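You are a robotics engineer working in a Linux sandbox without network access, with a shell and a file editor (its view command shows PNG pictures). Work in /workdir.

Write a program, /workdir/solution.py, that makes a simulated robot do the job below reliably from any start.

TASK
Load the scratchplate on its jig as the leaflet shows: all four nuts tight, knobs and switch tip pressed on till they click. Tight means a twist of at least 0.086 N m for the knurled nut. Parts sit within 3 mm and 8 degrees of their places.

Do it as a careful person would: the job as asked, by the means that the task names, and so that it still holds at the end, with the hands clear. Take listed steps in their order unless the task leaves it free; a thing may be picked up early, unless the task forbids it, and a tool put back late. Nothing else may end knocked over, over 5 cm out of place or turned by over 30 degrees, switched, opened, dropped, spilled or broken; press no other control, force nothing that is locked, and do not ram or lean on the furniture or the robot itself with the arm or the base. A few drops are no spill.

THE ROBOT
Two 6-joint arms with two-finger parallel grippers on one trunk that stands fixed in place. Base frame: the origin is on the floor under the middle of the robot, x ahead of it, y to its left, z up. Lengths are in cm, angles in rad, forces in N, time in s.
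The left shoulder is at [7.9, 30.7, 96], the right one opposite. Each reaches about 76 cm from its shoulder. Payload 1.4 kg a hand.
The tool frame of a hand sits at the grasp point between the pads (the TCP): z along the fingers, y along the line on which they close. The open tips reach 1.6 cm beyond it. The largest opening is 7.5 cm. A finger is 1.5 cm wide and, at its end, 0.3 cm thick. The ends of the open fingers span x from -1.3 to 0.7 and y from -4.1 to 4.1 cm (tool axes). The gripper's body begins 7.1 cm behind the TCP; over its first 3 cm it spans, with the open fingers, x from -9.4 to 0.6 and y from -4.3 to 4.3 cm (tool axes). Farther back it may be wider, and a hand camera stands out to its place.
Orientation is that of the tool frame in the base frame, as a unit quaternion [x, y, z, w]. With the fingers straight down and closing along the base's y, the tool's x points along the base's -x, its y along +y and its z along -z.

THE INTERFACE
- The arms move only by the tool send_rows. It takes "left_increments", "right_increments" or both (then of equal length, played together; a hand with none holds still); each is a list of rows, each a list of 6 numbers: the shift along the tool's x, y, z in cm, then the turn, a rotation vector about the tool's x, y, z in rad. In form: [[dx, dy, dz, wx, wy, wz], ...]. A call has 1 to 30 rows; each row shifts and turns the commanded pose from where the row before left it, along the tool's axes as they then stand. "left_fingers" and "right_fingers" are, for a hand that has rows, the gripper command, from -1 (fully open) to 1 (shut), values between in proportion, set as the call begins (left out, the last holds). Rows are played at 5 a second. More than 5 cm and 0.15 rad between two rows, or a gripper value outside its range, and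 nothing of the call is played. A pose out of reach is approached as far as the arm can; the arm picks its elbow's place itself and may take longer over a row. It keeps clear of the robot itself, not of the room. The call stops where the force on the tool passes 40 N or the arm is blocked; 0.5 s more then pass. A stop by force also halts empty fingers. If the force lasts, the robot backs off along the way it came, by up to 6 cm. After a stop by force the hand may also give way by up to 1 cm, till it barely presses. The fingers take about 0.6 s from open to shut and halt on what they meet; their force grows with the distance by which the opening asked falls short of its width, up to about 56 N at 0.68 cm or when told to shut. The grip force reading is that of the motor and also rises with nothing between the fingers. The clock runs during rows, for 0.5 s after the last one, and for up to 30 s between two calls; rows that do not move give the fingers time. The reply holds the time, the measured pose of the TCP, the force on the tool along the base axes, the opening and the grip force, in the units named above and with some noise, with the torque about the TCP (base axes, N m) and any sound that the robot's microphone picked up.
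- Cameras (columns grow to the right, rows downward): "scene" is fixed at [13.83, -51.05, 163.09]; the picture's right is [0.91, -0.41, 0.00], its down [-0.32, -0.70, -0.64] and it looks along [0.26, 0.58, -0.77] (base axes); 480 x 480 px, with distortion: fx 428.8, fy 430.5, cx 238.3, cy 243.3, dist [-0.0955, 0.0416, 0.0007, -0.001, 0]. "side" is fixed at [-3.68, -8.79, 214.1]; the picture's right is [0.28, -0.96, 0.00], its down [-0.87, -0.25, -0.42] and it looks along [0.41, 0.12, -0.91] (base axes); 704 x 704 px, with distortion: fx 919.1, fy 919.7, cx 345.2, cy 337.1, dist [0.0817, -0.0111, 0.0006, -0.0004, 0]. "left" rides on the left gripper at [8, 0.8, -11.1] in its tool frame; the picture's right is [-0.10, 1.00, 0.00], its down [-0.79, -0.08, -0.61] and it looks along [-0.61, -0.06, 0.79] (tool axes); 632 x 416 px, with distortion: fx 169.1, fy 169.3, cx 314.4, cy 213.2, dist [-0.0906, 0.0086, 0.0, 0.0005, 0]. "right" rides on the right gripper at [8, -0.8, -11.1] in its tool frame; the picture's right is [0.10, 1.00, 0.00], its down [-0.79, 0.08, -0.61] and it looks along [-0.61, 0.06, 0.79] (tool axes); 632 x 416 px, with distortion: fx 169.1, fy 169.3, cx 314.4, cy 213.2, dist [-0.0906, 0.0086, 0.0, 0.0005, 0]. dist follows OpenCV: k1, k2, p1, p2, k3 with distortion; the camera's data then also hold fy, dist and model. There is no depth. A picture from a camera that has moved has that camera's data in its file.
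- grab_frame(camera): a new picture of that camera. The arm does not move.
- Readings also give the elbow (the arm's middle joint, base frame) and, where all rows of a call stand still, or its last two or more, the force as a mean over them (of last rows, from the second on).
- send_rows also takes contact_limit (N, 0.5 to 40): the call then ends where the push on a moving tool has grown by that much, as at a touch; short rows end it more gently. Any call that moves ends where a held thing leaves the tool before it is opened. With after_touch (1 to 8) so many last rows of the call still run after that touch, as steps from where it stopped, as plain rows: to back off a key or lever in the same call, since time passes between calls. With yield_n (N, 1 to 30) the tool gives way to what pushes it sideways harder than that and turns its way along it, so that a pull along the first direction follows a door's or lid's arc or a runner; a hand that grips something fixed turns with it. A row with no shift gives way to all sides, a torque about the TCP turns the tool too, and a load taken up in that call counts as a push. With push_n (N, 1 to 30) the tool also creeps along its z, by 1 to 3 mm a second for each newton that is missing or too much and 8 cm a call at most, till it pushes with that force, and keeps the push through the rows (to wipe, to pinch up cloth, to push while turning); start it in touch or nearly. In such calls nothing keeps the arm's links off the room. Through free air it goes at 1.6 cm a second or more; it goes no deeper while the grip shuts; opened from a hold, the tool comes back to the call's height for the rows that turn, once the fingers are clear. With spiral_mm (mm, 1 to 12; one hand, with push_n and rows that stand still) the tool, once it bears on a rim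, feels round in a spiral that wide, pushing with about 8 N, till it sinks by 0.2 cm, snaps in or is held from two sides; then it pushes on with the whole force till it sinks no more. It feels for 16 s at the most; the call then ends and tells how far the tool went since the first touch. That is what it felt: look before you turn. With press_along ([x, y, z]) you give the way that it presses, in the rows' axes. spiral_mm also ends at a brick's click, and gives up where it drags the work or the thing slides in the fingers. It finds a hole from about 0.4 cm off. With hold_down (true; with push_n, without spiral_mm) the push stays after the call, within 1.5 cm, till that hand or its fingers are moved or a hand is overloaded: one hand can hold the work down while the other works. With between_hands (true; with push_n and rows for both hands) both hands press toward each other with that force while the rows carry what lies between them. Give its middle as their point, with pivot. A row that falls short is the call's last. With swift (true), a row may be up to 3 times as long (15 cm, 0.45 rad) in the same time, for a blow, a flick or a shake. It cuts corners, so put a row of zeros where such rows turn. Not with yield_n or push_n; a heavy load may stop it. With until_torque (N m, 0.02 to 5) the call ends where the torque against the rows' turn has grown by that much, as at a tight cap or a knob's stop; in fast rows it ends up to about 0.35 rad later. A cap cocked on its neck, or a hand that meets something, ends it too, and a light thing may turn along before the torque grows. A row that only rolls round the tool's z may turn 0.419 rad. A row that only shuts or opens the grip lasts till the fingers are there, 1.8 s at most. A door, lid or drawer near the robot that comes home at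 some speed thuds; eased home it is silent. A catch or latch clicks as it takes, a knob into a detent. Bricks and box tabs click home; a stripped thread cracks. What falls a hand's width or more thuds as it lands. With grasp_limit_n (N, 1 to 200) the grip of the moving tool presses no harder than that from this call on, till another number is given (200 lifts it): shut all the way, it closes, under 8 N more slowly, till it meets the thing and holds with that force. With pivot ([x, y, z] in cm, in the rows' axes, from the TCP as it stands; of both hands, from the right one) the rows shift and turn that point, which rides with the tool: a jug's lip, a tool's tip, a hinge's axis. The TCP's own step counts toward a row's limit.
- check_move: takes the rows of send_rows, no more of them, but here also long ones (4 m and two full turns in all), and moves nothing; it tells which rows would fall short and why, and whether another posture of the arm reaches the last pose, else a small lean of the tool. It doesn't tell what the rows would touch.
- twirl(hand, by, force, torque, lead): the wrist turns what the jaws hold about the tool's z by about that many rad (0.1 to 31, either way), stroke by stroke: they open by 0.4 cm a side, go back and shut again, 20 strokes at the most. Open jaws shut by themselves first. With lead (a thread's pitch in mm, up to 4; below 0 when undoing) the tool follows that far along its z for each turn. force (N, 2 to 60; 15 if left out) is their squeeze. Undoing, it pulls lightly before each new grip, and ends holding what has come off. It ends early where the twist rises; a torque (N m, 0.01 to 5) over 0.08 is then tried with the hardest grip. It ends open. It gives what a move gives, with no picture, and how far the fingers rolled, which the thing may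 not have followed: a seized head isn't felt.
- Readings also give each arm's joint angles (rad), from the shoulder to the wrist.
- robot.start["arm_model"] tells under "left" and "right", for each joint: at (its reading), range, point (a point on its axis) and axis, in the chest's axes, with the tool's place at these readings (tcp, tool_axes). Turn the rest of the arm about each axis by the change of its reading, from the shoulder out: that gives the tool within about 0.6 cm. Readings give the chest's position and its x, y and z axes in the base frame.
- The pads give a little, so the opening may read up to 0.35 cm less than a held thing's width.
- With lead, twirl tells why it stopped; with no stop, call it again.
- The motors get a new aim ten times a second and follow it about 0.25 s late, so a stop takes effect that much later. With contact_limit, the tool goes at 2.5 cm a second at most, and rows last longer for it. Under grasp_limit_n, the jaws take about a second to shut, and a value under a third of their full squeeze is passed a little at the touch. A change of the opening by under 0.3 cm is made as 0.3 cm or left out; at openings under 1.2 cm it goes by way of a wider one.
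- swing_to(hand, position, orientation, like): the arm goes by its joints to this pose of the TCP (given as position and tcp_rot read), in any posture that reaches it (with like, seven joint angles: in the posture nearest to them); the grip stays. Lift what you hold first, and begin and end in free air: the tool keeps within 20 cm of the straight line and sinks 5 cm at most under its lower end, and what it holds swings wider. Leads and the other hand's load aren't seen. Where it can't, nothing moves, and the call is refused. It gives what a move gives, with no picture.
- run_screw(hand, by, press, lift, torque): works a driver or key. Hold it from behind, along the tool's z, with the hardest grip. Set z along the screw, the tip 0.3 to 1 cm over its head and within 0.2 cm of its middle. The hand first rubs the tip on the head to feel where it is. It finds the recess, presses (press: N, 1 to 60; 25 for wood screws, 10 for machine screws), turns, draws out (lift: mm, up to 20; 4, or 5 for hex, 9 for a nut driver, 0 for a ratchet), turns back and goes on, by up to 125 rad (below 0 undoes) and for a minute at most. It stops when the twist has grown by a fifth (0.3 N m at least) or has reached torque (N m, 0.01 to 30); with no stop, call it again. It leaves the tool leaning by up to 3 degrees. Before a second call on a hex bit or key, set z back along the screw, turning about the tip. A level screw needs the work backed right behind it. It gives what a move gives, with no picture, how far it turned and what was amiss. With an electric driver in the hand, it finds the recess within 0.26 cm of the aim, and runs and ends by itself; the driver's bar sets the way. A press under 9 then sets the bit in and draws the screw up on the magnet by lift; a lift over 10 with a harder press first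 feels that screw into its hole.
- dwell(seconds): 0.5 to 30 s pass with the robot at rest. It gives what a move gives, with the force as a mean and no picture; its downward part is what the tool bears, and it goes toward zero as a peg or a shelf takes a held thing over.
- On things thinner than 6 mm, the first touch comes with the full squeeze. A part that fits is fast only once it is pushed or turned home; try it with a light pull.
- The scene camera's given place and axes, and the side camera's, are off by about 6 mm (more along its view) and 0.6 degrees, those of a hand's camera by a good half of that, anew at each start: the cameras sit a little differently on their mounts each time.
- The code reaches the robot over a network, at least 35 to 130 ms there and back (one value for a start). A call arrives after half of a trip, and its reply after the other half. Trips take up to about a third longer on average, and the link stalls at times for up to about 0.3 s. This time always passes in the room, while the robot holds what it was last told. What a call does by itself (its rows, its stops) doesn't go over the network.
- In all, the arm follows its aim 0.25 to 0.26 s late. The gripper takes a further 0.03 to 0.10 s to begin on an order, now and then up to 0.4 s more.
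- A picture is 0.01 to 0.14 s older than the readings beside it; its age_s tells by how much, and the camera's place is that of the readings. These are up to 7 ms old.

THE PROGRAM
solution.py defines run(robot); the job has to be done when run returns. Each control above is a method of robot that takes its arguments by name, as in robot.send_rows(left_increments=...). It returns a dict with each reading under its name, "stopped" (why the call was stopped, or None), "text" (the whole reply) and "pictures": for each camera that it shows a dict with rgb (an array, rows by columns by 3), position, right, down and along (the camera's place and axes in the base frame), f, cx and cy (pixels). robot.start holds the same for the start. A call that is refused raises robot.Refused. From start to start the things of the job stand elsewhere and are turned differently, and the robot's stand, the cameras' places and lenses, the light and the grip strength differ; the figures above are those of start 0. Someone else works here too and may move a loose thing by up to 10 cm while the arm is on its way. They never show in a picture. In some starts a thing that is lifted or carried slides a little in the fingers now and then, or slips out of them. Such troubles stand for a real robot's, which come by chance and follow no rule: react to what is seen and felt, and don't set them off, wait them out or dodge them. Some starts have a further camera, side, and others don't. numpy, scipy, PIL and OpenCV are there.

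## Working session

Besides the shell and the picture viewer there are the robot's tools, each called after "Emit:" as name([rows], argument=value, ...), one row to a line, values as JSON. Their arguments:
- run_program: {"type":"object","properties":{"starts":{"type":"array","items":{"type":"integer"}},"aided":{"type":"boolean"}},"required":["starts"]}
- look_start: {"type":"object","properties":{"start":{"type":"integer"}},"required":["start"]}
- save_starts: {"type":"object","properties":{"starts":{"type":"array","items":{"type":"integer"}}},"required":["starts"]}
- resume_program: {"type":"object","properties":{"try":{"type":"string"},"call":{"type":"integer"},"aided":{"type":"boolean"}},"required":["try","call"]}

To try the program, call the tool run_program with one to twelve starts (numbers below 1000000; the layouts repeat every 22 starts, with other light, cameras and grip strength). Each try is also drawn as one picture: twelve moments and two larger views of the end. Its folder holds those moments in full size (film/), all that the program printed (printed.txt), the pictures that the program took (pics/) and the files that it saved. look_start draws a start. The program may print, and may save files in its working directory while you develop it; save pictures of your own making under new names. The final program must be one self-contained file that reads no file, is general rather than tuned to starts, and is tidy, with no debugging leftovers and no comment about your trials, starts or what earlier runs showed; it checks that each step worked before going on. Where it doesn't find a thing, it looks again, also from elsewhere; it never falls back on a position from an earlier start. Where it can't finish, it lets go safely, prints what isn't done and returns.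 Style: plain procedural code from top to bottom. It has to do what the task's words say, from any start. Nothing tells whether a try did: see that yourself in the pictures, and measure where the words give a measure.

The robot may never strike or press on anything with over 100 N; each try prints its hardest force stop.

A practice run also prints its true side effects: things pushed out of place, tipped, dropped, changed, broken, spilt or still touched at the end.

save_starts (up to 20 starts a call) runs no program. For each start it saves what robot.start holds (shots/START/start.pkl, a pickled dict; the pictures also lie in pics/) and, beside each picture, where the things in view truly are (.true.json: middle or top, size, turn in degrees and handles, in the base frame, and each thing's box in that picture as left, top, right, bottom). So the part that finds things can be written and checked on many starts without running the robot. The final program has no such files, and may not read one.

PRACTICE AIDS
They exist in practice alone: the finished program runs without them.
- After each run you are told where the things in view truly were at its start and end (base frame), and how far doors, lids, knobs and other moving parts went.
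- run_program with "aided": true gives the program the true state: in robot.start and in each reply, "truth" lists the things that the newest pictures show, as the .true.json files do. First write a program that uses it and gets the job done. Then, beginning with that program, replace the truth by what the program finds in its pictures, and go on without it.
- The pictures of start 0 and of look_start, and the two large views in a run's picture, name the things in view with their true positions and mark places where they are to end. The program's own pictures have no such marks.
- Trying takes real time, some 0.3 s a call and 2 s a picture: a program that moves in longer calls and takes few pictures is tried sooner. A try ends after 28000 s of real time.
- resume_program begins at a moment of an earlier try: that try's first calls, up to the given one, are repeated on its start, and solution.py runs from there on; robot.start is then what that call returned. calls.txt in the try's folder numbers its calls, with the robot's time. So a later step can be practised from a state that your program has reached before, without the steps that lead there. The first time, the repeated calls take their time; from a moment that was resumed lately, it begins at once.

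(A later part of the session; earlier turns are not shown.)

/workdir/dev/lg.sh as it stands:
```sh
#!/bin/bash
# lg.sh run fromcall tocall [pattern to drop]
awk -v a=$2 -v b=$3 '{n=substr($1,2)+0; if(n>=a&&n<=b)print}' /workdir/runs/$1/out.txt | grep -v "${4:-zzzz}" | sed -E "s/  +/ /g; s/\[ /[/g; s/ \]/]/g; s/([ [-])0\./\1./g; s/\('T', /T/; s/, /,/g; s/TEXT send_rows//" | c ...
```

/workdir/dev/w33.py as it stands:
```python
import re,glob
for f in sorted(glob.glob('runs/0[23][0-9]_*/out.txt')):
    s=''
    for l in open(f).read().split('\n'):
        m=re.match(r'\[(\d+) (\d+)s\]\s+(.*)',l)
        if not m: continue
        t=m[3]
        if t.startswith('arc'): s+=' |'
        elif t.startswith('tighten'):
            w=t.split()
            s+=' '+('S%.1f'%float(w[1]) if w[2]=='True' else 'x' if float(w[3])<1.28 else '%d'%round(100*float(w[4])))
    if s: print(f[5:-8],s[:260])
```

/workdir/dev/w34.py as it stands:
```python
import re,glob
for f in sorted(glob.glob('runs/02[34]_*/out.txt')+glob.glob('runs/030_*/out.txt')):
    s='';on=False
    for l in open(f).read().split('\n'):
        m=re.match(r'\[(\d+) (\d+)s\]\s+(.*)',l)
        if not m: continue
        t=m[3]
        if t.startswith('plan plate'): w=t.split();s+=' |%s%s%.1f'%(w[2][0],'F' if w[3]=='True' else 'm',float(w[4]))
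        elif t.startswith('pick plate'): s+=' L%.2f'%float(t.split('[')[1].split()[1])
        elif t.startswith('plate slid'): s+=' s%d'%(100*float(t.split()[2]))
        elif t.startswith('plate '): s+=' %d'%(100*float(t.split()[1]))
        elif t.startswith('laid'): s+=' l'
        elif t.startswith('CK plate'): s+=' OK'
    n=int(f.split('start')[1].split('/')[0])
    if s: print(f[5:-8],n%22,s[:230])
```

Emit:
run_program(starts=[72,97,99,103,104,105,107,108,112,114,119,123], aided=true)

```text
start 72: the program ran to its end; ended at 1817 s after 845 calls; force stops 0; side effects: none; picture: runs/032_start72/film.png
truly, at the start (base frame, cm): single-coil pickup middle [43.5, 37.0, 75.0], turned -13.0 degrees; pickup cap middle [49.6, 17.9, 74.9], turned 82.0 degrees; single-coil pickup middle [47.0, 28.4, 75.0], turned -93.0 degrees; pickup cap middle [70.3, 7.6, 74.9], turned 68.0 degrees; single-coil pickup middle [47.9, 22.8, 75.0], turned 94.0 degrees; pickup cap middle [43.3, 10.9, 74.9], turned 127.0 degrees; toggle switch middle [49.7, 34.6, 76.5], turned 90.0 degrees; potentiometer middle [55.2, 7.2, 75.8], turned -30.0 degrees; potentiometer middle [49.1, 1.5, 75.8], turned -13.0 degrees; output jack middle [43.5, -20.7, 75.5], turned -116.0 degrees; tortoiseshell scratchplate middle [64.0, -8.9, 75.3], turned -90.0 degrees; knurled nut middle [44.1, 3.6, 75.5], turned -90.0 degrees; knurled nut middle [44.1, -0.2, 75.5], turned -90.0 degrees; knurled nut middle [44.1, -4.0, 75.5], turned -90.0 degrees; knurled nut middle [44.1, -7.8, 75.5], turned -90.0 degrees; dome knob middle [51.5, -13.0, 74.9], turned -144.0 degrees
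truly, at the end (base frame, cm): single-coil pickup middle [67.2, 30.6, 77.2], turned -89.0 degrees; pickup cap middle [67.2, 25.0, 77.4], turned 90.0 degrees; single-coil pickup middle [67.2, 25.0, 77.2], turned -90.0 degrees; pickup cap middle [67.2, 19.4, 77.4], turned 90.0 degrees; single-coil pickup middle [67.2, 19.4, 77.2], turned 90.0 degrees; pickup cap middle [67.2, 30.6, 77.4], turned 90.0 degrees; toggle switch middle [59.9, 27.8, 77.5], turned 88.0 degrees; potentiometer middle [59.6, 23.0, 77.9], turned -88.0 degrees; potentiometer middle [59.6, 18.2, 77.9], turned -92.0 degrees; output jack middle [61.1, 13.5, 76.9], turned -91.0 degrees; tortoiseshell scratchplate middle [64.7, 23.2, 77.7], turned -90.0 degrees; knurled nut middle [59.9, 27.8, 78.1], turned -72.0 degrees; knurled nut middle [59.9, 23.0, 78.1], turned -72.0 degrees; knurled nut middle [59.9, 18.1, 78.1], turned -86.0 degrees; knurled nut middle [61.1, 13.5, 78.1], turned -111.0 degrees; dome knob middle [59.9, 23.0, 79.4], turned -143.0 degrees
The scratchplate is loaded.

start 97: the program ran to its end; ended at 1879 s after 923 calls; force stops 0; side effects: none; picture: runs/032_start97/film.png
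truly, at the start (base frame, cm): single-coil pickup middle [43.8, 43.7, 75.0], turned -165.0 degrees; pickup cap middle [57.3, 43.2, 74.9], turned 115.0 degrees; single-coil pickup middle [40.4, 10.1, 75.0], turned 2.0 degrees; pickup cap middle [45.1, 21.5, 74.9], turned -68.0 degrees; single-coil pickup middle [51.4, 28.2, 75.0], turned -89.0 degrees; pickup cap middle [49.1, 15.9, 74.9], turned -76.0 degrees; toggle switch middle [51.5, 36.0, 76.5], turned 19.0 degrees; potentiometer middle [53.3, 23.0, 75.8], turned -61.0 degrees; potentiometer middle [66.4, 12.4, 75.8], turned 77.0 degrees; output jack middle [47.7, -15.8, 75.5], turned -3.0 degrees; tortoiseshell scratchplate middle [64.8, -3.8, 75.3], turned -90.0 degrees; knurled nut middle [44.1, 8.6, 75.5], turned -90.0 degrees; knurled nut middle [44.1, 4.8, 75.5], turned -90.0 degrees; knurled nut middle [44.1, 1.0, 75.5], turned -90.0 degrees; knurled nut middle [44.1, -2.8, 75.5], turned -90.0 degrees; dome knob middle [50.0, 8.8, 74.9], turned 61.0 degrees
truly, at the end (base frame, cm): single-coil pickup middle [67.2, 24.4, 77.2], turned 90.0 degrees; pickup cap middle [67.2, 24.4, 77.4], turned 90.0 degrees; single-coil pickup middle [67.2, 35.6, 77.2], turned 91.0 degrees; pickup cap middle [67.2, 30.0, 77.4], turned -90.0 degrees; single-coil pickup middle [67.2, 30.0, 77.2], turned -90.0 degrees; pickup cap middle [67.1, 35.6, 77.4], turned -90.0 degrees; toggle switch middle [59.9, 32.7, 77.5], turned -90.0 degrees; potentiometer middle [59.6, 23.2, 77.9], turned -93.0 degrees; output jack middle [61.1, 18.5, 76.9], turned 87.0 degrees; tortoiseshell scratchplate middle [64.7, 28.2, 77.7], turned -90.0 degrees; knurled nut middle [59.9, 32.7, 78.1], turned -70.0 degrees; knurled nut middle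 [59.9, 27.9, 78.1], turned -108.0 degrees; knurled nut middle [59.9, 23.1, 78.1], turned -88.0 degrees; knurled nut middle [61.1, 18.5, 78.1], turned -164.0 degrees; dome knob middle [59.9, 27.9, 79.4], turned 62.0 degrees; dome knob middle [59.9, 23.1, 79.4], turned -135.0 degrees
The scratchplate is loaded.

start 99: the program ran to its end; ended at 145 s after 86 calls; force stops 0; side effects: none; picture: runs/032_start99/film.png
truly, at the start (base frame, cm): single-coil pickup middle [48.4, 36.8, 75.0], turned -59.0 degrees; pickup cap middle [48.1, 7.0, 74.9], turned 1.0 degrees; single-coil pickup middle [49.1, 29.7, 75.0], turned -89.0 degrees; pickup cap middle [50.1, 15.9, 74.9], turned 87.0 degrees; single-coil pickup middle [48.8, 24.5, 75.0], turned -92.0 degrees; pickup cap middle [54.7, -12.1, 74.9], turned 58.0 degrees; toggle switch middle [39.9, 23.7, 76.5], turned 29.0 degrees; potentiometer middle [41.8, 17.2, 75.8], turned -13.0 degrees; potentiometer middle [51.6, -19.0, 75.8], turned 143.0 degrees; output jack middle [53.5, 4.3, 75.5], turned 115.0 degrees; tortoiseshell scratchplate middle [69.2, -8.7, 75.3], turned -89.0 degrees; knurled nut middle [44.1, 3.6, 75.5], turned -90.0 degrees; knurled nut middle [44.1, -0.2, 75.5], turned -90.0 degrees; knurled nut middle [44.1, -4.0, 75.5], turned -90.0 degrees; knurled nut middle [44.1, -7.8, 75.5], turned -90.0 degrees; dome knob middle [42.8, -17.0, 74.9], turned -9.0 degrees
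truly, at the end (base frame, cm): single-coil pickup middle [48.4, 36.8, 75.0], turned -59.0 degrees; pickup cap middle [48.1, 7.0, 74.9], turned 1.0 degrees; single-coil pickup middle [48.7, 26.6, 74.9], turned 88.0 degrees; pickup cap middle [50.1, 15.9, 74.9], turned 87.0 degrees; single-coil pickup middle [48.8, 24.5, 75.0], turned -92.0 degrees; pickup cap middle [54.7, -12.1, 74.9], turned 58.0 degrees; toggle switch middle [39.9, 23.7, 76.5], turned 29.0 degrees; potentiometer middle [41.8, 17.2, 75.8], turned -13.0 degrees; potentiometer middle [51.6, -19.0, 75.8], turned 143.0 degrees; output jack middle [53.5, 4.3, 75.5], turned 115.0 degrees; tortoiseshell scratchplate middle [69.2, -8.7, 75.3], turned -89.0 degrees; knurled nut middle [44.1, 3.6, 75.5], turned -90.0 degrees; knurled nut middle [44.1, -0.2, 75.5], turned -90.0 degrees; knurled nut middle [44.1, -4.0, 75.5], turned -90.0 degrees; knurled nut middle [44.1, -7.8, 75.5], turned -90.0 degrees; dome knob middle [42.8, -17.0, 74.9], turned -9.0 degrees
Stopped because no way was found to take the pickup. Not done: pickup, pickup, pickup, cap, cap, cap, pot, pot, jack, switch, plate, nut, nut, nut, nut, tip, knob, knob.

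start 103: the program ran to its end; ended at 1532 s after 731 calls; force stops 0; side effects: none; picture: runs/032_start103/film.png
truly, at the start (base frame, cm): single-coil pickup middle [41.5, 36.4, 75.0], turned 108.0 degrees; pickup cap middle [38.3, 18.5, 74.9], turned 90.0 degrees; single-coil pickup middle [41.7, 28.6, 75.0], turned -84.0 degrees; pickup cap middle [41.2, 13.4, 74.9], turned -90.0 degrees; single-coil pickup middle [42.3, 23.8, 75.0], turned -90.0 degrees; pickup cap middle [55.6, 7.2, 74.9], turned -65.0 degrees; toggle switch middle [46.3, -12.8, 76.5], turned -130.0 degrees; potentiometer middle [43.3, 8.7, 75.8], turned 27.0 degrees; potentiometer middle [47.5, 2.4, 75.8], turned 167.0 degrees; output jack middle [47.9, -8.6, 75.5], turned -172.0 degrees; tortoiseshell scratchplate middle [59.8, -8.8, 75.3], turned -90.0 degrees; knurled nut middle [39.1, 3.6, 75.5], turned -90.0 degrees; knurled nut middle [39.1, -0.2, 75.5], turned -90.0 degrees; knurled nut middle [39.1, -4.0, 75.5], turned -90.0 degrees; knurled nut middle [39.1, -7.8, 75.5], turned -90.0 degrees; dome knob middle [47.7, 7.4, 74.9], turned -165.0 degrees
truly, at the end (base frame, cm): single-coil pickup middle [62.2, 19.4, 77.2], turned 90.0 degrees; pickup cap middle [62.2, 25.0, 77.4], turned 90.0 degrees; single-coil pickup middle [62.2, 25.0, 77.2], turned -90.0 degrees; pickup cap middle [62.2, 30.6, 77.4], turned -90.0 degrees; single-coil pickup middle [62.2, 30.6, 77.2], turned -90.0 degrees; pickup cap middle [62.2, 19.4, 77.4], turned -90.0 degrees; toggle switch middle [54.9, 27.7, 77.5], turned -91.0 degrees; potentiometer middle [54.6, 18.2, 77.9], turned -90.0 degrees; potentiometer middle [54.6, 23.0, 77.9], turned -89.0 degrees; output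 jack middle [56.1, 13.5, 76.9], turned -91.0 degrees; tortoiseshell scratchplate middle [59.8, 23.3, 77.7], turned -90.0 degrees; knurled nut middle [54.9, 23.0, 78.1], turned -107.0 degrees; knurled nut middle [54.9, 27.7, 78.1], turned -135.0 degrees; knurled nut middle [56.1, 13.5, 78.1], turned -32.0 degrees; knurled nut middle [54.9, 18.2, 78.1], turned -92.0 degrees; dome knob middle [54.9, 23.0, 79.4], turned 151.0 degrees
The scratchplate is loaded.

start 104: the program ran to its end; ended at 1542 s after 732 calls; force stops 0; side effects: none; picture: runs/032_start104/film.png
truly, at the start (base frame, cm): single-coil pickup middle [39.7, 42.2, 75.0], turned -39.0 degrees; pickup cap middle [32.0, 39.7, 74.9], turned 7.0 degrees; single-coil pickup middle [39.4, 34.0, 75.0], turned -89.0 degrees; pickup cap middle [39.1, 18.2, 74.9], turned -91.0 degrees; single-coil pickup middle [34.7, 24.9, 75.0], turned -83.0 degrees; pickup cap middle [37.1, 14.7, 74.9], turned -89.0 degrees; toggle switch middle [30.7, 20.2, 76.5], turned -28.0 degrees; potentiometer middle [41.8, 5.5, 75.8], turned -79.0 degrees; potentiometer middle [43.4, -8.2, 75.8], turned 179.0 degrees; output jack middle [41.1, -14.6, 75.5], turned 118.0 degrees; tortoiseshell scratchplate middle [57.5, -2.9, 75.3], turned -92.0 degrees; knurled nut middle [34.1, 8.6, 75.5], turned -90.0 degrees; knurled nut middle [34.1, 4.8, 75.5], turned -90.0 degrees; knurled nut middle [34.1, 1.0, 75.5], turned -90.0 degrees; knurled nut middle [34.1, -2.8, 75.5], turned -90.0 degrees; dome knob middle [42.3, 23.1, 74.9], turned 1.0 degrees
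truly, at the end (base frame, cm): single-coil pickup middle [57.2, 24.4, 77.2], turned -90.0 degrees; pickup cap middle [57.2, 24.4, 77.4], turned -90.0 degrees; single-coil pickup middle [57.2, 35.6, 77.2], turned -90.0 degrees; pickup cap middle [57.2, 35.6, 77.4], turned -90.0 degrees; single-coil pickup middle [57.2, 30.0, 77.2], turned -90.0 degrees; pickup cap middle [57.2, 30.0, 77.4], turned -90.0 degrees; toggle switch middle [49.9, 32.8, 77.5], turned -90.0 degrees; potentiometer middle [49.5, 28.0, 77.9], turned -91.0 degrees; potentiometer middle [49.6, 23.2, 77.9], turned -92.0 degrees; output jack middle [51.1, 18.5, 76.9], turned 87.0 degrees; tortoiseshell scratchplate middle [54.7, 28.2, 77.7], turned -90.0 degrees; knurled nut middle [49.9, 28.0, 78.1], turned -95.0 degrees; knurled nut middle [51.1, 18.5, 78.1], turned -117.0 degrees; knurled nut middle [49.9, 23.2, 78.1], turned -96.0 degrees; knurled nut middle [49.9, 32.8, 78.1], turned -50.0 degrees; dome knob middle [49.9, 23.2, 79.4], turned 1.0 degrees
The scratchplate is loaded.

start 105: the program ran to its end; ended at 1597 s after 749 calls; force stops 0; side effects: none; picture: runs/032_start105/film.png
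truly, at the start (base frame, cm): single-coil pickup middle [35.6, 48.2, 75.0], turned 49.0 degrees; pickup cap middle [39.9, 32.6, 74.9], turned -80.0 degrees; single-coil pickup middle [41.5, 41.5, 75.0], turned -90.0 degrees; pickup cap middle [37.4, 25.2, 74.9], turned -78.0 degrees; single-coil pickup middle [36.9, 37.2, 75.0], turned -92.0 degrees; pickup cap middle [29.9, 29.2, 74.9], turned -2.0 degrees; toggle switch middle [56.1, 18.5, 76.5], turned -38.0 degrees; potentiometer middle [46.4, 17.0, 75.8], turned -25.0 degrees; potentiometer middle [41.1, -0.3, 75.8], turned -21.0 degrees; output jack middle [41.5, 6.2, 75.5], turned -8.0 degrees; tortoiseshell scratchplate middle [54.8, 1.2, 75.3], turned -90.0 degrees; knurled nut middle [34.1, 13.6, 75.5], turned -90.0 degrees; knurled nut middle [34.1, 9.8, 75.5], turned -90.0 degrees; knurled nut middle [34.1, 6.0, 75.5], turned -90.0 degrees; knurled nut middle [34.1, 2.2, 75.5], turned -90.0 degrees; dome knob middle [43.9, -8.2, 74.9], turned -5.0 degrees
truly, at the end (base frame, cm): single-coil pickup middle [57.2, 29.4, 77.2], turned -91.0 degrees; pickup cap middle [57.3, 40.6, 77.4], turned -90.0 degrees; single-coil pickup middle [57.2, 40.6, 77.2], turned -90.0 degrees; pickup cap middle [57.2, 35.0, 77.4], turned -90.0 degrees; single-coil pickup middle [57.2, 35.0, 77.2], turned -90.0 degrees; pickup cap middle [57.2, 29.4, 77.4], turned -90.0 degrees; toggle switch middle [49.9, 37.8, 77.5], turned 88.0 degrees; potentiometer middle [49.6, 33.0, 77.9], turned -90.0 degrees; potentiometer middle [49.6, 28.2, 77.9], turned -92.0 degrees; output jack middle [51.1, 23.5, 76.9], turned -93.0 degrees; tortoiseshell scratchplate middle [54.8, 33.3, 77.7], turned -90.0 degrees; knurled nut middle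 [49.9, 37.8, 78.1], turned -70.0 degrees; knurled nut middle [49.9, 33.0, 78.1], turned -83.0 degrees; knurled nut middle [49.9, 28.2, 78.1], turned -102.0 degrees; knurled nut middle [51.1, 23.5, 78.1], turned -108.0 degrees; dome knob middle [49.9, 28.2, 79.4], turned -4.0 degrees
The scratchplate is loaded.

start 107: the program ran to its end; ended at 1313 s after 635 calls; force stops 0; side effects: none; picture: runs/032_start107/film.png
truly, at the start (base frame, cm): single-coil pickup middle [42.3, 30.8, 75.0], turned 71.0 degrees; pickup cap middle [44.1, 19.7, 74.9], turned -82.0 degrees; single-coil pickup middle [44.9, 38.1, 75.0], turned 96.0 degrees; pickup cap middle [44.1, 14.2, 74.9], turned -90.0 degrees; single-coil pickup middle [40.8, 24.1, 75.0], turned -90.0 degrees; pickup cap middle [40.3, 9.4, 74.9], turned -114.0 degrees; toggle switch middle [54.3, 8.6, 76.5], turned 103.0 degrees; potentiometer middle [35.4, 17.7, 75.8], turned 154.0 degrees; potentiometer middle [45.8, -16.5, 75.8], turned -32.0 degrees; output jack middle [35.6, 2.0, 75.5], turned -174.0 degrees; tortoiseshell scratchplate middle [59.8, -8.7, 75.3], turned -90.0 degrees; knurled nut middle [39.1, 3.6, 75.5], turned -90.0 degrees; knurled nut middle [39.1, -0.2, 75.5], turned -90.0 degrees; knurled nut middle [39.1, -4.0, 75.5], turned -90.0 degrees; knurled nut middle [39.1, -7.8, 75.5], turned -90.0 degrees; dome knob middle [36.7, -19.1, 74.9], turned 160.0 degrees
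truly, at the end (base frame, cm): single-coil pickup middle [62.2, 30.6, 77.2], turned 90.0 degrees; pickup cap middle [62.2, 19.3, 77.4], turned -91.0 degrees; single-coil pickup middle [62.2, 19.4, 77.2], turned 89.0 degrees; pickup cap middle [62.3, 30.5, 77.4], turned -90.0 degrees; single-coil pickup middle [62.2, 25.0, 77.2], turned -90.0 degrees; pickup cap middle [62.2, 25.0, 77.4], turned -90.0 degrees; toggle switch middle [54.9, 27.8, 77.5], turned -93.0 degrees; potentiometer middle [54.6, 23.0, 77.9], turned -92.0 degrees; potentiometer middle [54.6, 18.2, 77.9], turned -92.0 degrees; output jack middle [56.1, 13.5, 76.9], turned -92.0 degrees; tortoiseshell scratchplate middle [59.8, 23.2, 77.7], turned -90.0 degrees; knurled nut middle [54.9, 27.8, 78.1], turned 170.0 degrees; knurled nut middle [54.9, 23.0, 78.1], turned -94.0 degrees; knurled nut middle [54.9, 18.2, 78.1], turned -117.0 degrees; knurled nut middle [56.1, 13.5, 78.1], turned -161.0 degrees; dome knob middle [36.7, -19.1, 74.9], turned 160.0 degrees
Stopped because the switch tip could not be made out. Not done: tip, knob, knob.

start 108: the program ran to its end; ended at 1427 s after 677 calls; force stops 0; side effects: none; picture: runs/032_start108/film.png
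truly, at the start (base frame, cm): single-coil pickup middle [53.1, 44.2, 75.0], turned -101.0 degrees; pickup cap middle [48.4, 23.0, 74.9], turned -79.0 degrees; single-coil pickup middle [46.2, 33.7, 75.0], turned -93.0 degrees; pickup cap middle [45.1, 18.2, 74.9], turned -87.0 degrees; single-coil pickup middle [47.3, 28.6, 75.0], turned -102.0 degrees; pickup cap middle [47.5, 14.1, 74.9], turned -92.0 degrees; toggle switch middle [58.5, 11.8, 76.5], turned -78.0 degrees; potentiometer middle [50.4, 8.1, 75.8], turned -21.0 degrees; potentiometer middle [48.6, 0.9, 75.8], turned -106.0 degrees; output jack middle [50.9, -14.0, 75.5], turned -15.0 degrees; tortoiseshell scratchplate middle [62.9, -3.2, 75.3], turned -90.0 degrees; knurled nut middle [44.1, 8.6, 75.5], turned -90.0 degrees; knurled nut middle [44.1, 4.8, 75.5], turned -90.0 degrees; knurled nut middle [44.1, 1.0, 75.5], turned -90.0 degrees; knurled nut middle [44.1, -2.8, 75.5], turned -90.0 degrees; dome knob middle [46.8, -13.9, 74.9], turned -67.0 degrees
truly, at the end (base frame, cm): single-coil pickup middle [67.2, 24.4, 77.2], turned -90.0 degrees; pickup cap middle [67.2, 30.0, 77.4], turned -90.0 degrees; single-coil pickup middle [67.2, 30.0, 77.2], turned -90.0 degrees; pickup cap middle [67.2, 24.4, 77.4], turned -90.0 degrees; single-coil pickup middle [67.2, 35.6, 77.2], turned -89.0 degrees; pickup cap middle [67.2, 35.6, 77.4], turned -89.0 degrees; toggle switch middle [59.9, 32.8, 77.5], turned -93.0 degrees; potentiometer middle [59.5, 23.2, 77.9], turned -91.0 degrees; potentiometer middle [59.6, 28.0, 77.9], turned -93.0 degrees; output jack middle [61.1, 18.5, 76.9], turned 88.0 degrees; tortoiseshell scratchplate middle [64.8, 28.3, 77.7], turned -90.0 degrees; knurled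 nut middle [59.9, 32.8, 78.1], turned -98.0 degrees; knurled nut middle [59.9, 27.9, 78.1], turned -70.0 degrees; knurled nut middle [59.9, 23.2, 78.1], turned -66.0 degrees; knurled nut middle [61.1, 18.5, 78.1], turned -90.0 degrees; dome knob middle [59.9, 23.2, 79.4], turned -67.0 degrees
The scratchplate is loaded.

start 112: the program ran to its end; ended at 847 s after 500 calls; force stops 0; side effects: none; picture: runs/032_start112/film.png
truly, at the start (base frame, cm): single-coil pickup middle [51.4, 35.7, 75.0], turned -145.0 degrees; pickup cap middle [44.7, 20.2, 74.9], turned -161.0 degrees; single-coil pickup middle [45.8, 28.2, 75.0], turned -84.0 degrees; pickup cap middle [45.3, 13.1, 74.9], turned -85.0 degrees; single-coil pickup middle [42.4, 38.1, 75.0], turned -134.0 degrees; pickup cap middle [51.6, 6.9, 74.9], turned -98.0 degrees; toggle switch middle [49.7, -5.9, 76.5], turned -130.0 degrees; potentiometer middle [54.1, 13.4, 75.8], turned 34.0 degrees; potentiometer middle [45.8, -20.0, 75.8], turned 76.0 degrees; output jack middle [48.2, -11.6, 75.5], turned 0.0 degrees; tortoiseshell scratchplate middle [65.8, -4.9, 75.3], turned -87.0 degrees; knurled nut middle [44.1, 3.6, 75.5], turned -90.0 degrees; knurled nut middle [44.1, -0.2, 75.5], turned -90.0 degrees; knurled nut middle [44.1, -4.0, 75.5], turned -90.0 degrees; knurled nut middle [44.1, -7.8, 75.5], turned -90.0 degrees; dome knob middle [54.0, -14.8, 74.9], turned 105.0 degrees
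truly, at the end (base frame, cm): pickup cap middle [67.3, 19.3, 77.4], turned -90.0 degrees; single-coil pickup middle [67.2, 30.6, 77.2], turned -90.0 degrees; pickup cap middle [67.2, 25.1, 77.4], turned -90.0 degrees; single-coil pickup middle [67.2, 19.3, 77.2], turned -90.0 degrees; pickup cap middle [67.1, 30.6, 77.4], turned -90.0 degrees; toggle switch middle [59.9, 27.8, 77.5], turned -90.0 degrees; potentiometer middle [59.6, 18.2, 77.9], turned -88.0 degrees; potentiometer middle [59.6, 22.9, 77.9], turned -90.0 degrees; output jack middle [61.1, 13.5, 76.9], turned 89.0 degrees; tortoiseshell scratchplate middle [67.3, 15.5, 78.4], turned -77.0 degrees; knurled nut middle [44.1, 3.6, 75.5], turned -90.0 degrees; knurled nut middle [44.1, -0.2, 75.5], turned -90.0 degrees; knurled nut middle [44.1, -4.0, 75.5], turned -90.0 degrees; knurled nut middle [44.1, -7.8, 75.5], turned -90.0 degrees; dome knob middle [54.0, -14.8, 74.9], turned 105.0 degrees; dome knob middle [50.7, 1.8, 74.9], turned -55.0 degrees
Stopped because the plate was not found. Not done: plate, nut, nut, nut, nut, tip, knob, knob.

start 114: the program ran to its end; ended at 1987 s after 940 calls; force stops 0; side effects: none; picture: runs/032_start114/film.png
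truly, at the start (base frame, cm): single-coil pickup middle [49.0, 36.3, 75.0], turned 102.0 degrees; pickup cap middle [45.4, 15.6, 74.9], turned 90.0 degrees; single-coil pickup middle [50.5, 28.5, 75.0], turned -90.0 degrees; pickup cap middle [40.2, 3.2, 74.9], turned 174.0 degrees; single-coil pickup middle [50.7, 23.9, 75.0], turned -91.0 degrees; pickup cap middle [52.3, 16.6, 74.9], turned -10.0 degrees; toggle switch middle [43.4, 31.8, 76.5], turned 170.0 degrees; potentiometer middle [45.9, 7.9, 75.8], turned -136.0 degrees; potentiometer middle [49.3, -15.7, 75.8], turned 158.0 degrees; output jack middle [53.9, 5.3, 75.5], turned 175.0 degrees; tortoiseshell scratchplate middle [64.8, -8.8, 75.3], turned -90.0 degrees; knurled nut middle [44.1, 3.6, 75.5], turned -90.0 degrees; knurled nut middle [44.1, -0.2, 75.5], turned -90.0 degrees; knurled nut middle [44.1, -4.0, 75.5], turned -90.0 degrees; knurled nut middle [44.1, -7.8, 75.5], turned -90.0 degrees; dome knob middle [68.1, 8.2, 74.9], turned -78.0 degrees
truly, at the end (base frame, cm): single-coil pickup middle [67.2, 19.3, 77.2], turned 90.0 degrees; pickup cap middle [67.2, 30.5, 77.4], turned 90.0 degrees; pickup cap middle [67.2, 24.9, 77.4], turned -90.0 degrees; pickup cap middle [67.2, 19.3, 77.4], turned 90.0 degrees; toggle switch middle [59.9, 27.8, 77.5], turned 88.0 degrees; potentiometer middle [59.6, 23.0, 77.9], turned -91.0 degrees; potentiometer middle [59.6, 18.2, 77.9], turned -92.0 degrees; output jack middle [61.1, 13.5, 76.9], turned -92.0 degrees; tortoiseshell scratchplate middle [64.8, 23.2, 77.7], turned -90.0 degrees; knurled nut middle [59.9, 27.8, 78.1], turned -78.0 degrees; knurled nut middle [59.9, 23.0, 78.1], turned -76.0 degrees; knurled nut middle [60.0, 18.2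, 78.1], turned -90.0 degrees; knurled nut middle [61.1, 13.5, 78.1], turned -138.0 degrees; dome knob middle [60.0, 18.2, 79.4], turned -81.0 degrees; dome knob middle [59.9, 23.0, 79.4], turned -115.0 degrees; switch tip middle [59.9, 27.8, 79.7], turned 163.0 degrees
The scratchplate is loaded.

start 119: the program ran to its end; ended at 1909 s after 924 calls; force stops 0; side effects: none; picture: runs/032_start119/film.png
truly, at the start (base frame, cm): single-coil pickup middle [43.8, 43.7, 75.0], turned -165.0 degrees; pickup cap middle [57.3, 43.2, 74.9], turned 115.0 degrees; single-coil pickup middle [40.4, 10.1, 75.0], turned 2.0 degrees; pickup cap middle [45.1, 21.5, 74.9], turned -68.0 degrees; single-coil pickup middle [51.4, 28.2, 75.0], turned -89.0 degrees; pickup cap middle [49.1, 15.9, 74.9], turned -76.0 degrees; toggle switch middle [51.5, 36.0, 76.5], turned 19.0 degrees; potentiometer middle [53.3, 23.0, 75.8], turned -61.0 degrees; potentiometer middle [66.4, 12.4, 75.8], turned 77.0 degrees; output jack middle [47.7, -15.8, 75.5], turned -3.0 degrees; tortoiseshell scratchplate middle [64.8, -3.8, 75.3], turned -90.0 degrees; knurled nut middle [44.1, 8.6, 75.5], turned -90.0 degrees; knurled nut middle [44.1, 4.8, 75.5], turned -90.0 degrees; knurled nut middle [44.1, 1.0, 75.5], turned -90.0 degrees; knurled nut middle [44.1, -2.8, 75.5], turned -90.0 degrees; dome knob middle [50.0, 8.8, 74.9], turned 61.0 degrees
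truly, at the end (base frame, cm): single-coil pickup middle [67.2, 24.3, 77.2], turned 90.0 degrees; pickup cap middle [67.2, 24.3, 77.4], turned 90.0 degrees; single-coil pickup middle [67.2, 35.5, 77.2], turned 90.0 degrees; pickup cap middle [67.2, 35.5, 77.4], turned -90.0 degrees; single-coil pickup middle [67.2, 29.9, 77.2], turned -90.0 degrees; pickup cap middle [67.2, 29.9, 77.4], turned -90.0 degrees; toggle switch middle [59.9, 32.8, 77.5], turned -89.0 degrees; potentiometer middle [59.6, 28.0, 77.9], turned -90.0 degrees; potentiometer middle [59.6, 23.2, 77.9], turned -93.0 degrees; output jack middle [61.1, 18.5, 76.9], turned 88.0 degrees; tortoiseshell scratchplate middle [64.7, 28.2, 77.7], turned -90.0 degrees; knurled nut middle [59.9, 32.8, 78.1], turned 144.0 degrees; knurled nut middle [59.9, 28.0, 78.1], turned -79.0 degrees; knurled nut middle [59.9, 23.2, 78.1], turned -83.0 degrees; knurled nut middle [61.1, 18.5, 78.1], turned -92.0 degrees; dome knob middle [59.9, 28.0, 79.4], turned 62.0 degrees
The scratchplate is loaded.

start 123: the program ran to its end; ended at 1790 s after 859 calls; force stops 0; side effects: none; picture: runs/032_start123/film.png
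truly, at the start (base frame, cm): single-coil pickup middle [52.6, 36.7, 75.0], turned 174.0 degrees; pickup cap middle [43.4, 37.0, 74.9], turned -143.0 degrees; single-coil pickup middle [50.4, 12.3, 75.0], turned -89.0 degrees; pickup cap middle [49.8, 28.4, 74.9], turned 91.0 degrees; single-coil pickup middle [47.5, 22.1, 75.0], turned 60.0 degrees; pickup cap middle [41.9, 11.0, 74.9], turned -24.0 degrees; toggle switch middle [50.3, 3.9, 76.5], turned 32.0 degrees; potentiometer middle [40.0, 2.9, 75.8], turned 4.0 degrees; potentiometer middle [51.5, -8.7, 75.8], turned 7.0 degrees; output jack middle [54.1, -20.0, 75.5], turned -134.0 degrees; tortoiseshell scratchplate middle [66.6, -7.7, 75.3], turned -88.0 degrees; knurled nut middle [44.1, 3.6, 75.5], turned -90.0 degrees; knurled nut middle [44.1, -0.2, 75.5], turned -90.0 degrees; knurled nut middle [44.1, -4.0, 75.5], turned -90.0 degrees; knurled nut middle [44.1, -7.8, 75.5], turned -90.0 degrees; dome knob middle [39.7, -9.5, 74.9], turned -79.0 degrees
truly, at the end (base frame, cm): single-coil pickup middle [67.2, 24.9, 77.2], turned 90.0 degrees; pickup cap middle [67.2, 19.3, 77.4], turned 90.0 degrees; single-coil pickup middle [67.2, 30.5, 77.2], turned -90.0 degrees; pickup cap middle [67.1, 30.5, 77.4], turned 90.0 degrees; single-coil pickup middle [67.2, 19.3, 77.2], turned 90.0 degrees; pickup cap middle [67.2, 24.9, 77.4], turned 90.0 degrees; toggle switch middle [59.9, 27.8, 77.5], turned 90.0 degrees; potentiometer middle [59.6, 23.0, 77.9], turned -93.0 degrees; potentiometer middle [59.6, 18.2, 77.9], turned -91.0 degrees; output jack middle [61.1, 13.5, 76.9], turned -92.0 degrees; tortoiseshell scratchplate middle [64.7, 23.2, 77.7], turned -90.0 degrees; knurled nut middle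 [59.9, 18.2, 78.1], turned -84.0 degrees; knurled nut middle [59.9, 27.8, 78.1], turned 151.0 degrees; knurled nut middle [59.9, 23.0, 78.1], turned -142.0 degrees; knurled nut middle [61.1, 13.5, 78.1], turned -139.0 degrees; dome knob middle [59.9, 23.0, 79.4], turned -79.0 degrees
The scratchplate is loaded.
```

```bash
cd /workdir; echo == 99; W=190 dev/lg.sh 032_start99 44 100 "align\|  peck" | head -40; echo == 107; W=190 dev/lg.sh 032_start107 560 700 "align\|  peck\|back\|tighten" | tail -14; echo == 112; W=190 dev/lg.sh 032_start112 300 500 "align\|  peck" | grep -A60 "CK switch" | head -50
```

```text
== 99
[44 66s] fit .67 .499 [.064 .039 -. . . .004] (212,246)
[46 70s] lag [-.009 -.052 .02 . -.001 -.003] width 1.39 1.39 29.2 T[-15.7,6.7],-89.0,0,[.0,1.9])
[47 70s] held .776 [-.007 .001 .058 -.001 .001 -.003] (178,218)
[48 70s]  stopped in row 5 (left hand): the held thing left the tool; the commanded pose is now the measured one
[48 72s] DROPPED pickup [-11.415 6.882 3.526] T[-16.1,3.6],88.0,106,[-.5,2.4])
[54 80s] blot [-16.013 3.674 .948] 1.219 -.276
[54 80s] blot [-16.013 3.674 .948] 1.219 -.276
[54 80s] blot [-16.824 3.685 .948] .981 -.276
[54 80s] blot [-14.24 3.598 .948] .82 -.276
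[54 80s] blot [-4.544 5.251 3.55] .184 1.0
[60 94s] close [-15.994 3.684 .948] 1.26 -.276 2 T[-16.1,3.6],88.0,106,[-.5,2.4])
[60 94s] plan pickup None False -inf
[66 104s] blot [-16.034 3.671 .948] 1.112 -.276
[66 104s] blot [-15.561 3.644 .948] .999 -.276
[66 104s] blot [-16.043 3.669 .948] 1.111 -.276
[66 104s] blot [-28.94 -.84 .95] -.002 1.0
[66 104s] blot [-17.935 3.752 .948] .759 -.276
[72 117s] close [-16.057 3.681 .948] 1.244 -.276 2 T[-16.1,3.6],88.0,106,[-.5,2.4])
[72 117s] plan pickup None False -inf
[78 126s] blot [-16.041 3.673 .948] 1.108 -.276
[78 126s] blot [-16.037 3.674 .948] 1.108 -.276
[78 126s] blot [-15.202 3.625 .948] .915 -.276
[78 126s] blot [-17.637 3.707 .948] .814 -.276
[78 126s] blot [-28.94 -.64 .95] -.001 1.0
[84 140s] close [-16.013 3.676 .948] 1.256 -.276 2 T[-16.1,3.6],88.0,106,[-.5,2.4])
[84 140s] plan pickup None False -inf
[86 145s] real 223.719 cpu 45.972 rss 272
== 107
[588 1258s] tip [2] inf [13.518 -13.55 .42] [.999 .047 -.] [(0.061826206743717194,np.float64(-1.0))]
[597 1268s] tip [2] inf [13.596 -13.664 .42] [1. -.008 -.] [(0.2131742686033249,np.float64(-1.0))]
[627 1300s] tip [2] inf [13.549 -13.588 .42] [.999 .041 -.] [(0.12175527960062027,np.float64(-1.0))]
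[635 1313s] real 1499.485 cpu 61.249 rss 274
== 112
[336 617s] CK switch [.061 -.009 -.099 .002 -.003 .003]
[336 617s] plan plate right False -3.056
[339 626s] pick plate right [.055 .75 -.]
[340 626s] fit .582 .469 [.108 -.1 . . -. .006] (72,78)
[342 630s] lag [.112 -.246 .19 .006 -.002 -.002] width 3.67 3.68 53.3 T[.9,-27.5],-87.0,0,[1.2,1.7])
[343 630s] held .231 [-.299 .003 -.094 .006 -.015 .] (65,78)
[346 637s] plate slid? .727 [-.262 -.003 .186 -.009 .014 -.002] T[-3.5,-30.5],-107.0,1,[1.6,2.4])
[350 649s] plan plate left True -2.084
[354 661s] pick plate left [-.3 .85 .]
[355 661s] fit .395 .358 [.551 -.006 . -. . .055] (44,60)
[355 661s] plan plate left True -2.443
[356 663s] pick plate left [-.245 .85 -.]
[357 663s] fit .392 .35 [.163 -.037 . -. . .038] (47,62)
[359 667s] lag [.036 .057 .082 .002 .001 -.004] width 3.53 3.68 52.7 T[-2.9,-30.9],-104.0,4,[.5,2.8])
[360 667s] held .185 [.027 -.019 -.048 .009 .01 .001] (47,63)
[362 673s]  stopped in row 4 (left hand): the held thing left the tool; the commanded pose is now the measured one
[362 675s] DROPPED plate [-1.251 1.872 4.947] T[2.4,-7.3],-78.0,12,[1.3,7.6])
[406 725s] plan plate None True -inf
[452 783s] plan plate None True -inf
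[500 847s] real 878.961 cpu 74.668 rss 272
```

```bash
cd /workdir && sed -i "s#runs/0\[23\]\[0-9\]_#runs/032_#" dev/w33.py && python3 dev/w33.py; sed -i "s#glob.glob('runs/02\[34\]_\*/out.txt')+glob.glob('runs/030_\*/out.txt')#glob.glob('runs/032_*/out.txt')#" dev/w34.py; python3 dev/w34.py; grep -c "DROPPED" runs/032_*/out.txt; grep "DROPPED\|BLOCKED" runs/032_*/out.txt | cut -c1-170
```

```text
032_start103  | 3 1 | 8 23 18 x x | S0.1 S0.0 | 8 8 14 S0.4 18 22 x S0.5 | 7 8 15 S0.6 S0.0 | S0.2 S0.2
032_start104  | 9 8 S0.9 | S0.3 | 11 10 S0.8 19 19 S0.1 | 9 1 16 S0.2 17 S0.5 | S0.3 19 S0.5
032_start105  | 8 9 15 S0.3 S0.1 | 9 | 2 | 22 S1.0 | S0.4 | 8 17 13 S0.1 22 15 23 22 19 x | S0.0 | S0.0 S0.0
032_start107  | 6 6 6 4 10 S0.4 S0.3 | 5 5 S0.8 13 14 S0.2 | 3 6 S0.9 20 18 21 S0.0 | S1.0 S0.5
032_start108  | 7 7 11 S0.7 20 S0.5 | 10 5 S0.7 S0.3 | 9 6 11 9 S0.6 S0.0 | S0.3 S0.0
032_start114  | 7 7 7 13 S0.5 22 S0.0 | 9 7 10 10 S0.6 S0.3 | 8 7 7 S0.9 S0.5 | S1.0 S0.5
032_start119  | 10 5 8 10 10 8 S0.1 16 S0.1 | 7 7 15 S0.8 S0.0 | 8 9 S0.7 S0.5 | | S0.0 S0.0 S0.4
032_start123  | 10 7 6 8 8 11 7 S0.3 S0.5 | 7 10 10 8 S0.9 19 17 S0.5 | 4 7 S0.8 S0.3 | S0.0 S0.0
032_start72  | 6 9 11 S0.7 S0.4 | 6 11 5 12 S0.3 S0.3 | 6 9 6 14 S0.2 S0.3 | S0.2 S0.5
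032_start97  | 10 8 10 S1.0 S0.1 | 4 4 6 S0.8 19 S0.0 | 7 11 10 S0.7 15 S0.0 | | | x S1.0 S0.5
032_start103 15  |lF-1.5 L0.85 56 60 62 61 53 l OK
032_start104 16  |lF-0.7 L0.75 58 55 57 61 62 69 59 60 61 59 57 58 58 55 59 60 60 60 60 58 58 58 59 58 55 59 55 60 56 l OK
032_start105 17  |lF-0.4 L0.60 54 50 47 51 52 52 49 50 50 49 49 48 48 50 50 53 52 52 52 50 52 48 51 47 48 53 53 l OK
032_start107 19  |lF-2.0 L0.85 66 65 70 69 64 l l OK
032_start108 20  |lF-1.2 L0.80 72 69 70 62 64 64 l OK
032_start112 2  |rm-3.1 L0.75 s72 |lF-2.1 L0.85 |lF-2.4 L0.85 |NF-inf |NF-inf
032_start114 4  |rm-2.7 L0.75 s59 |lF-1.6 L0.85 64 66 65 66 62 58 60 61 60 62 59 58 60 60 61 56 61 60 58 62 59 59 62 57 59 l OK
032_start119 9  |lF-1.8 L0.85 66 70 67 70 64 l OK
032_start123 13  |rm-2.7 L0.75 s61 |lF-1.6 L0.85 66 68 67 70 75 64 l OK
032_start72 6  |rm-2.6 L0.70 s75 |lF-1.5 L0.85 |lF-1.7 L0.85 67 73 73 76 70 l OK
032_start97 9  |lF-1.9 L0.85 70 69 70 71 70 62 l OK
runs/032_start103/out.txt:0
runs/032_start104/out.txt:0
runs/032_start105/out.txt:0
runs/032_start107/out.txt:0
runs/032_start108/out.txt:0
runs/032_start112/out.txt:1
runs/032_start114/out.txt:0
runs/032_start119/out.txt:0
runs/032_start123/out.txt:0
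runs/032_start72/out.txt:0
runs/032_start97/out.txt:0
runs/032_start99/out.txt:1
runs/032_start112/out.txt:[362 675s] DROPPED plate [-1.251  1.872  4.947] ('T', [2.4, -7.3], -78.0, 12, [1.3, 7.6])
runs/032_start99/out.txt:[48 72s] DROPPED pickup [-11.415   6.882   3.526] ('T', [-16.1, 3.6], 88.0, 106, [-0.5, 2.4])
```

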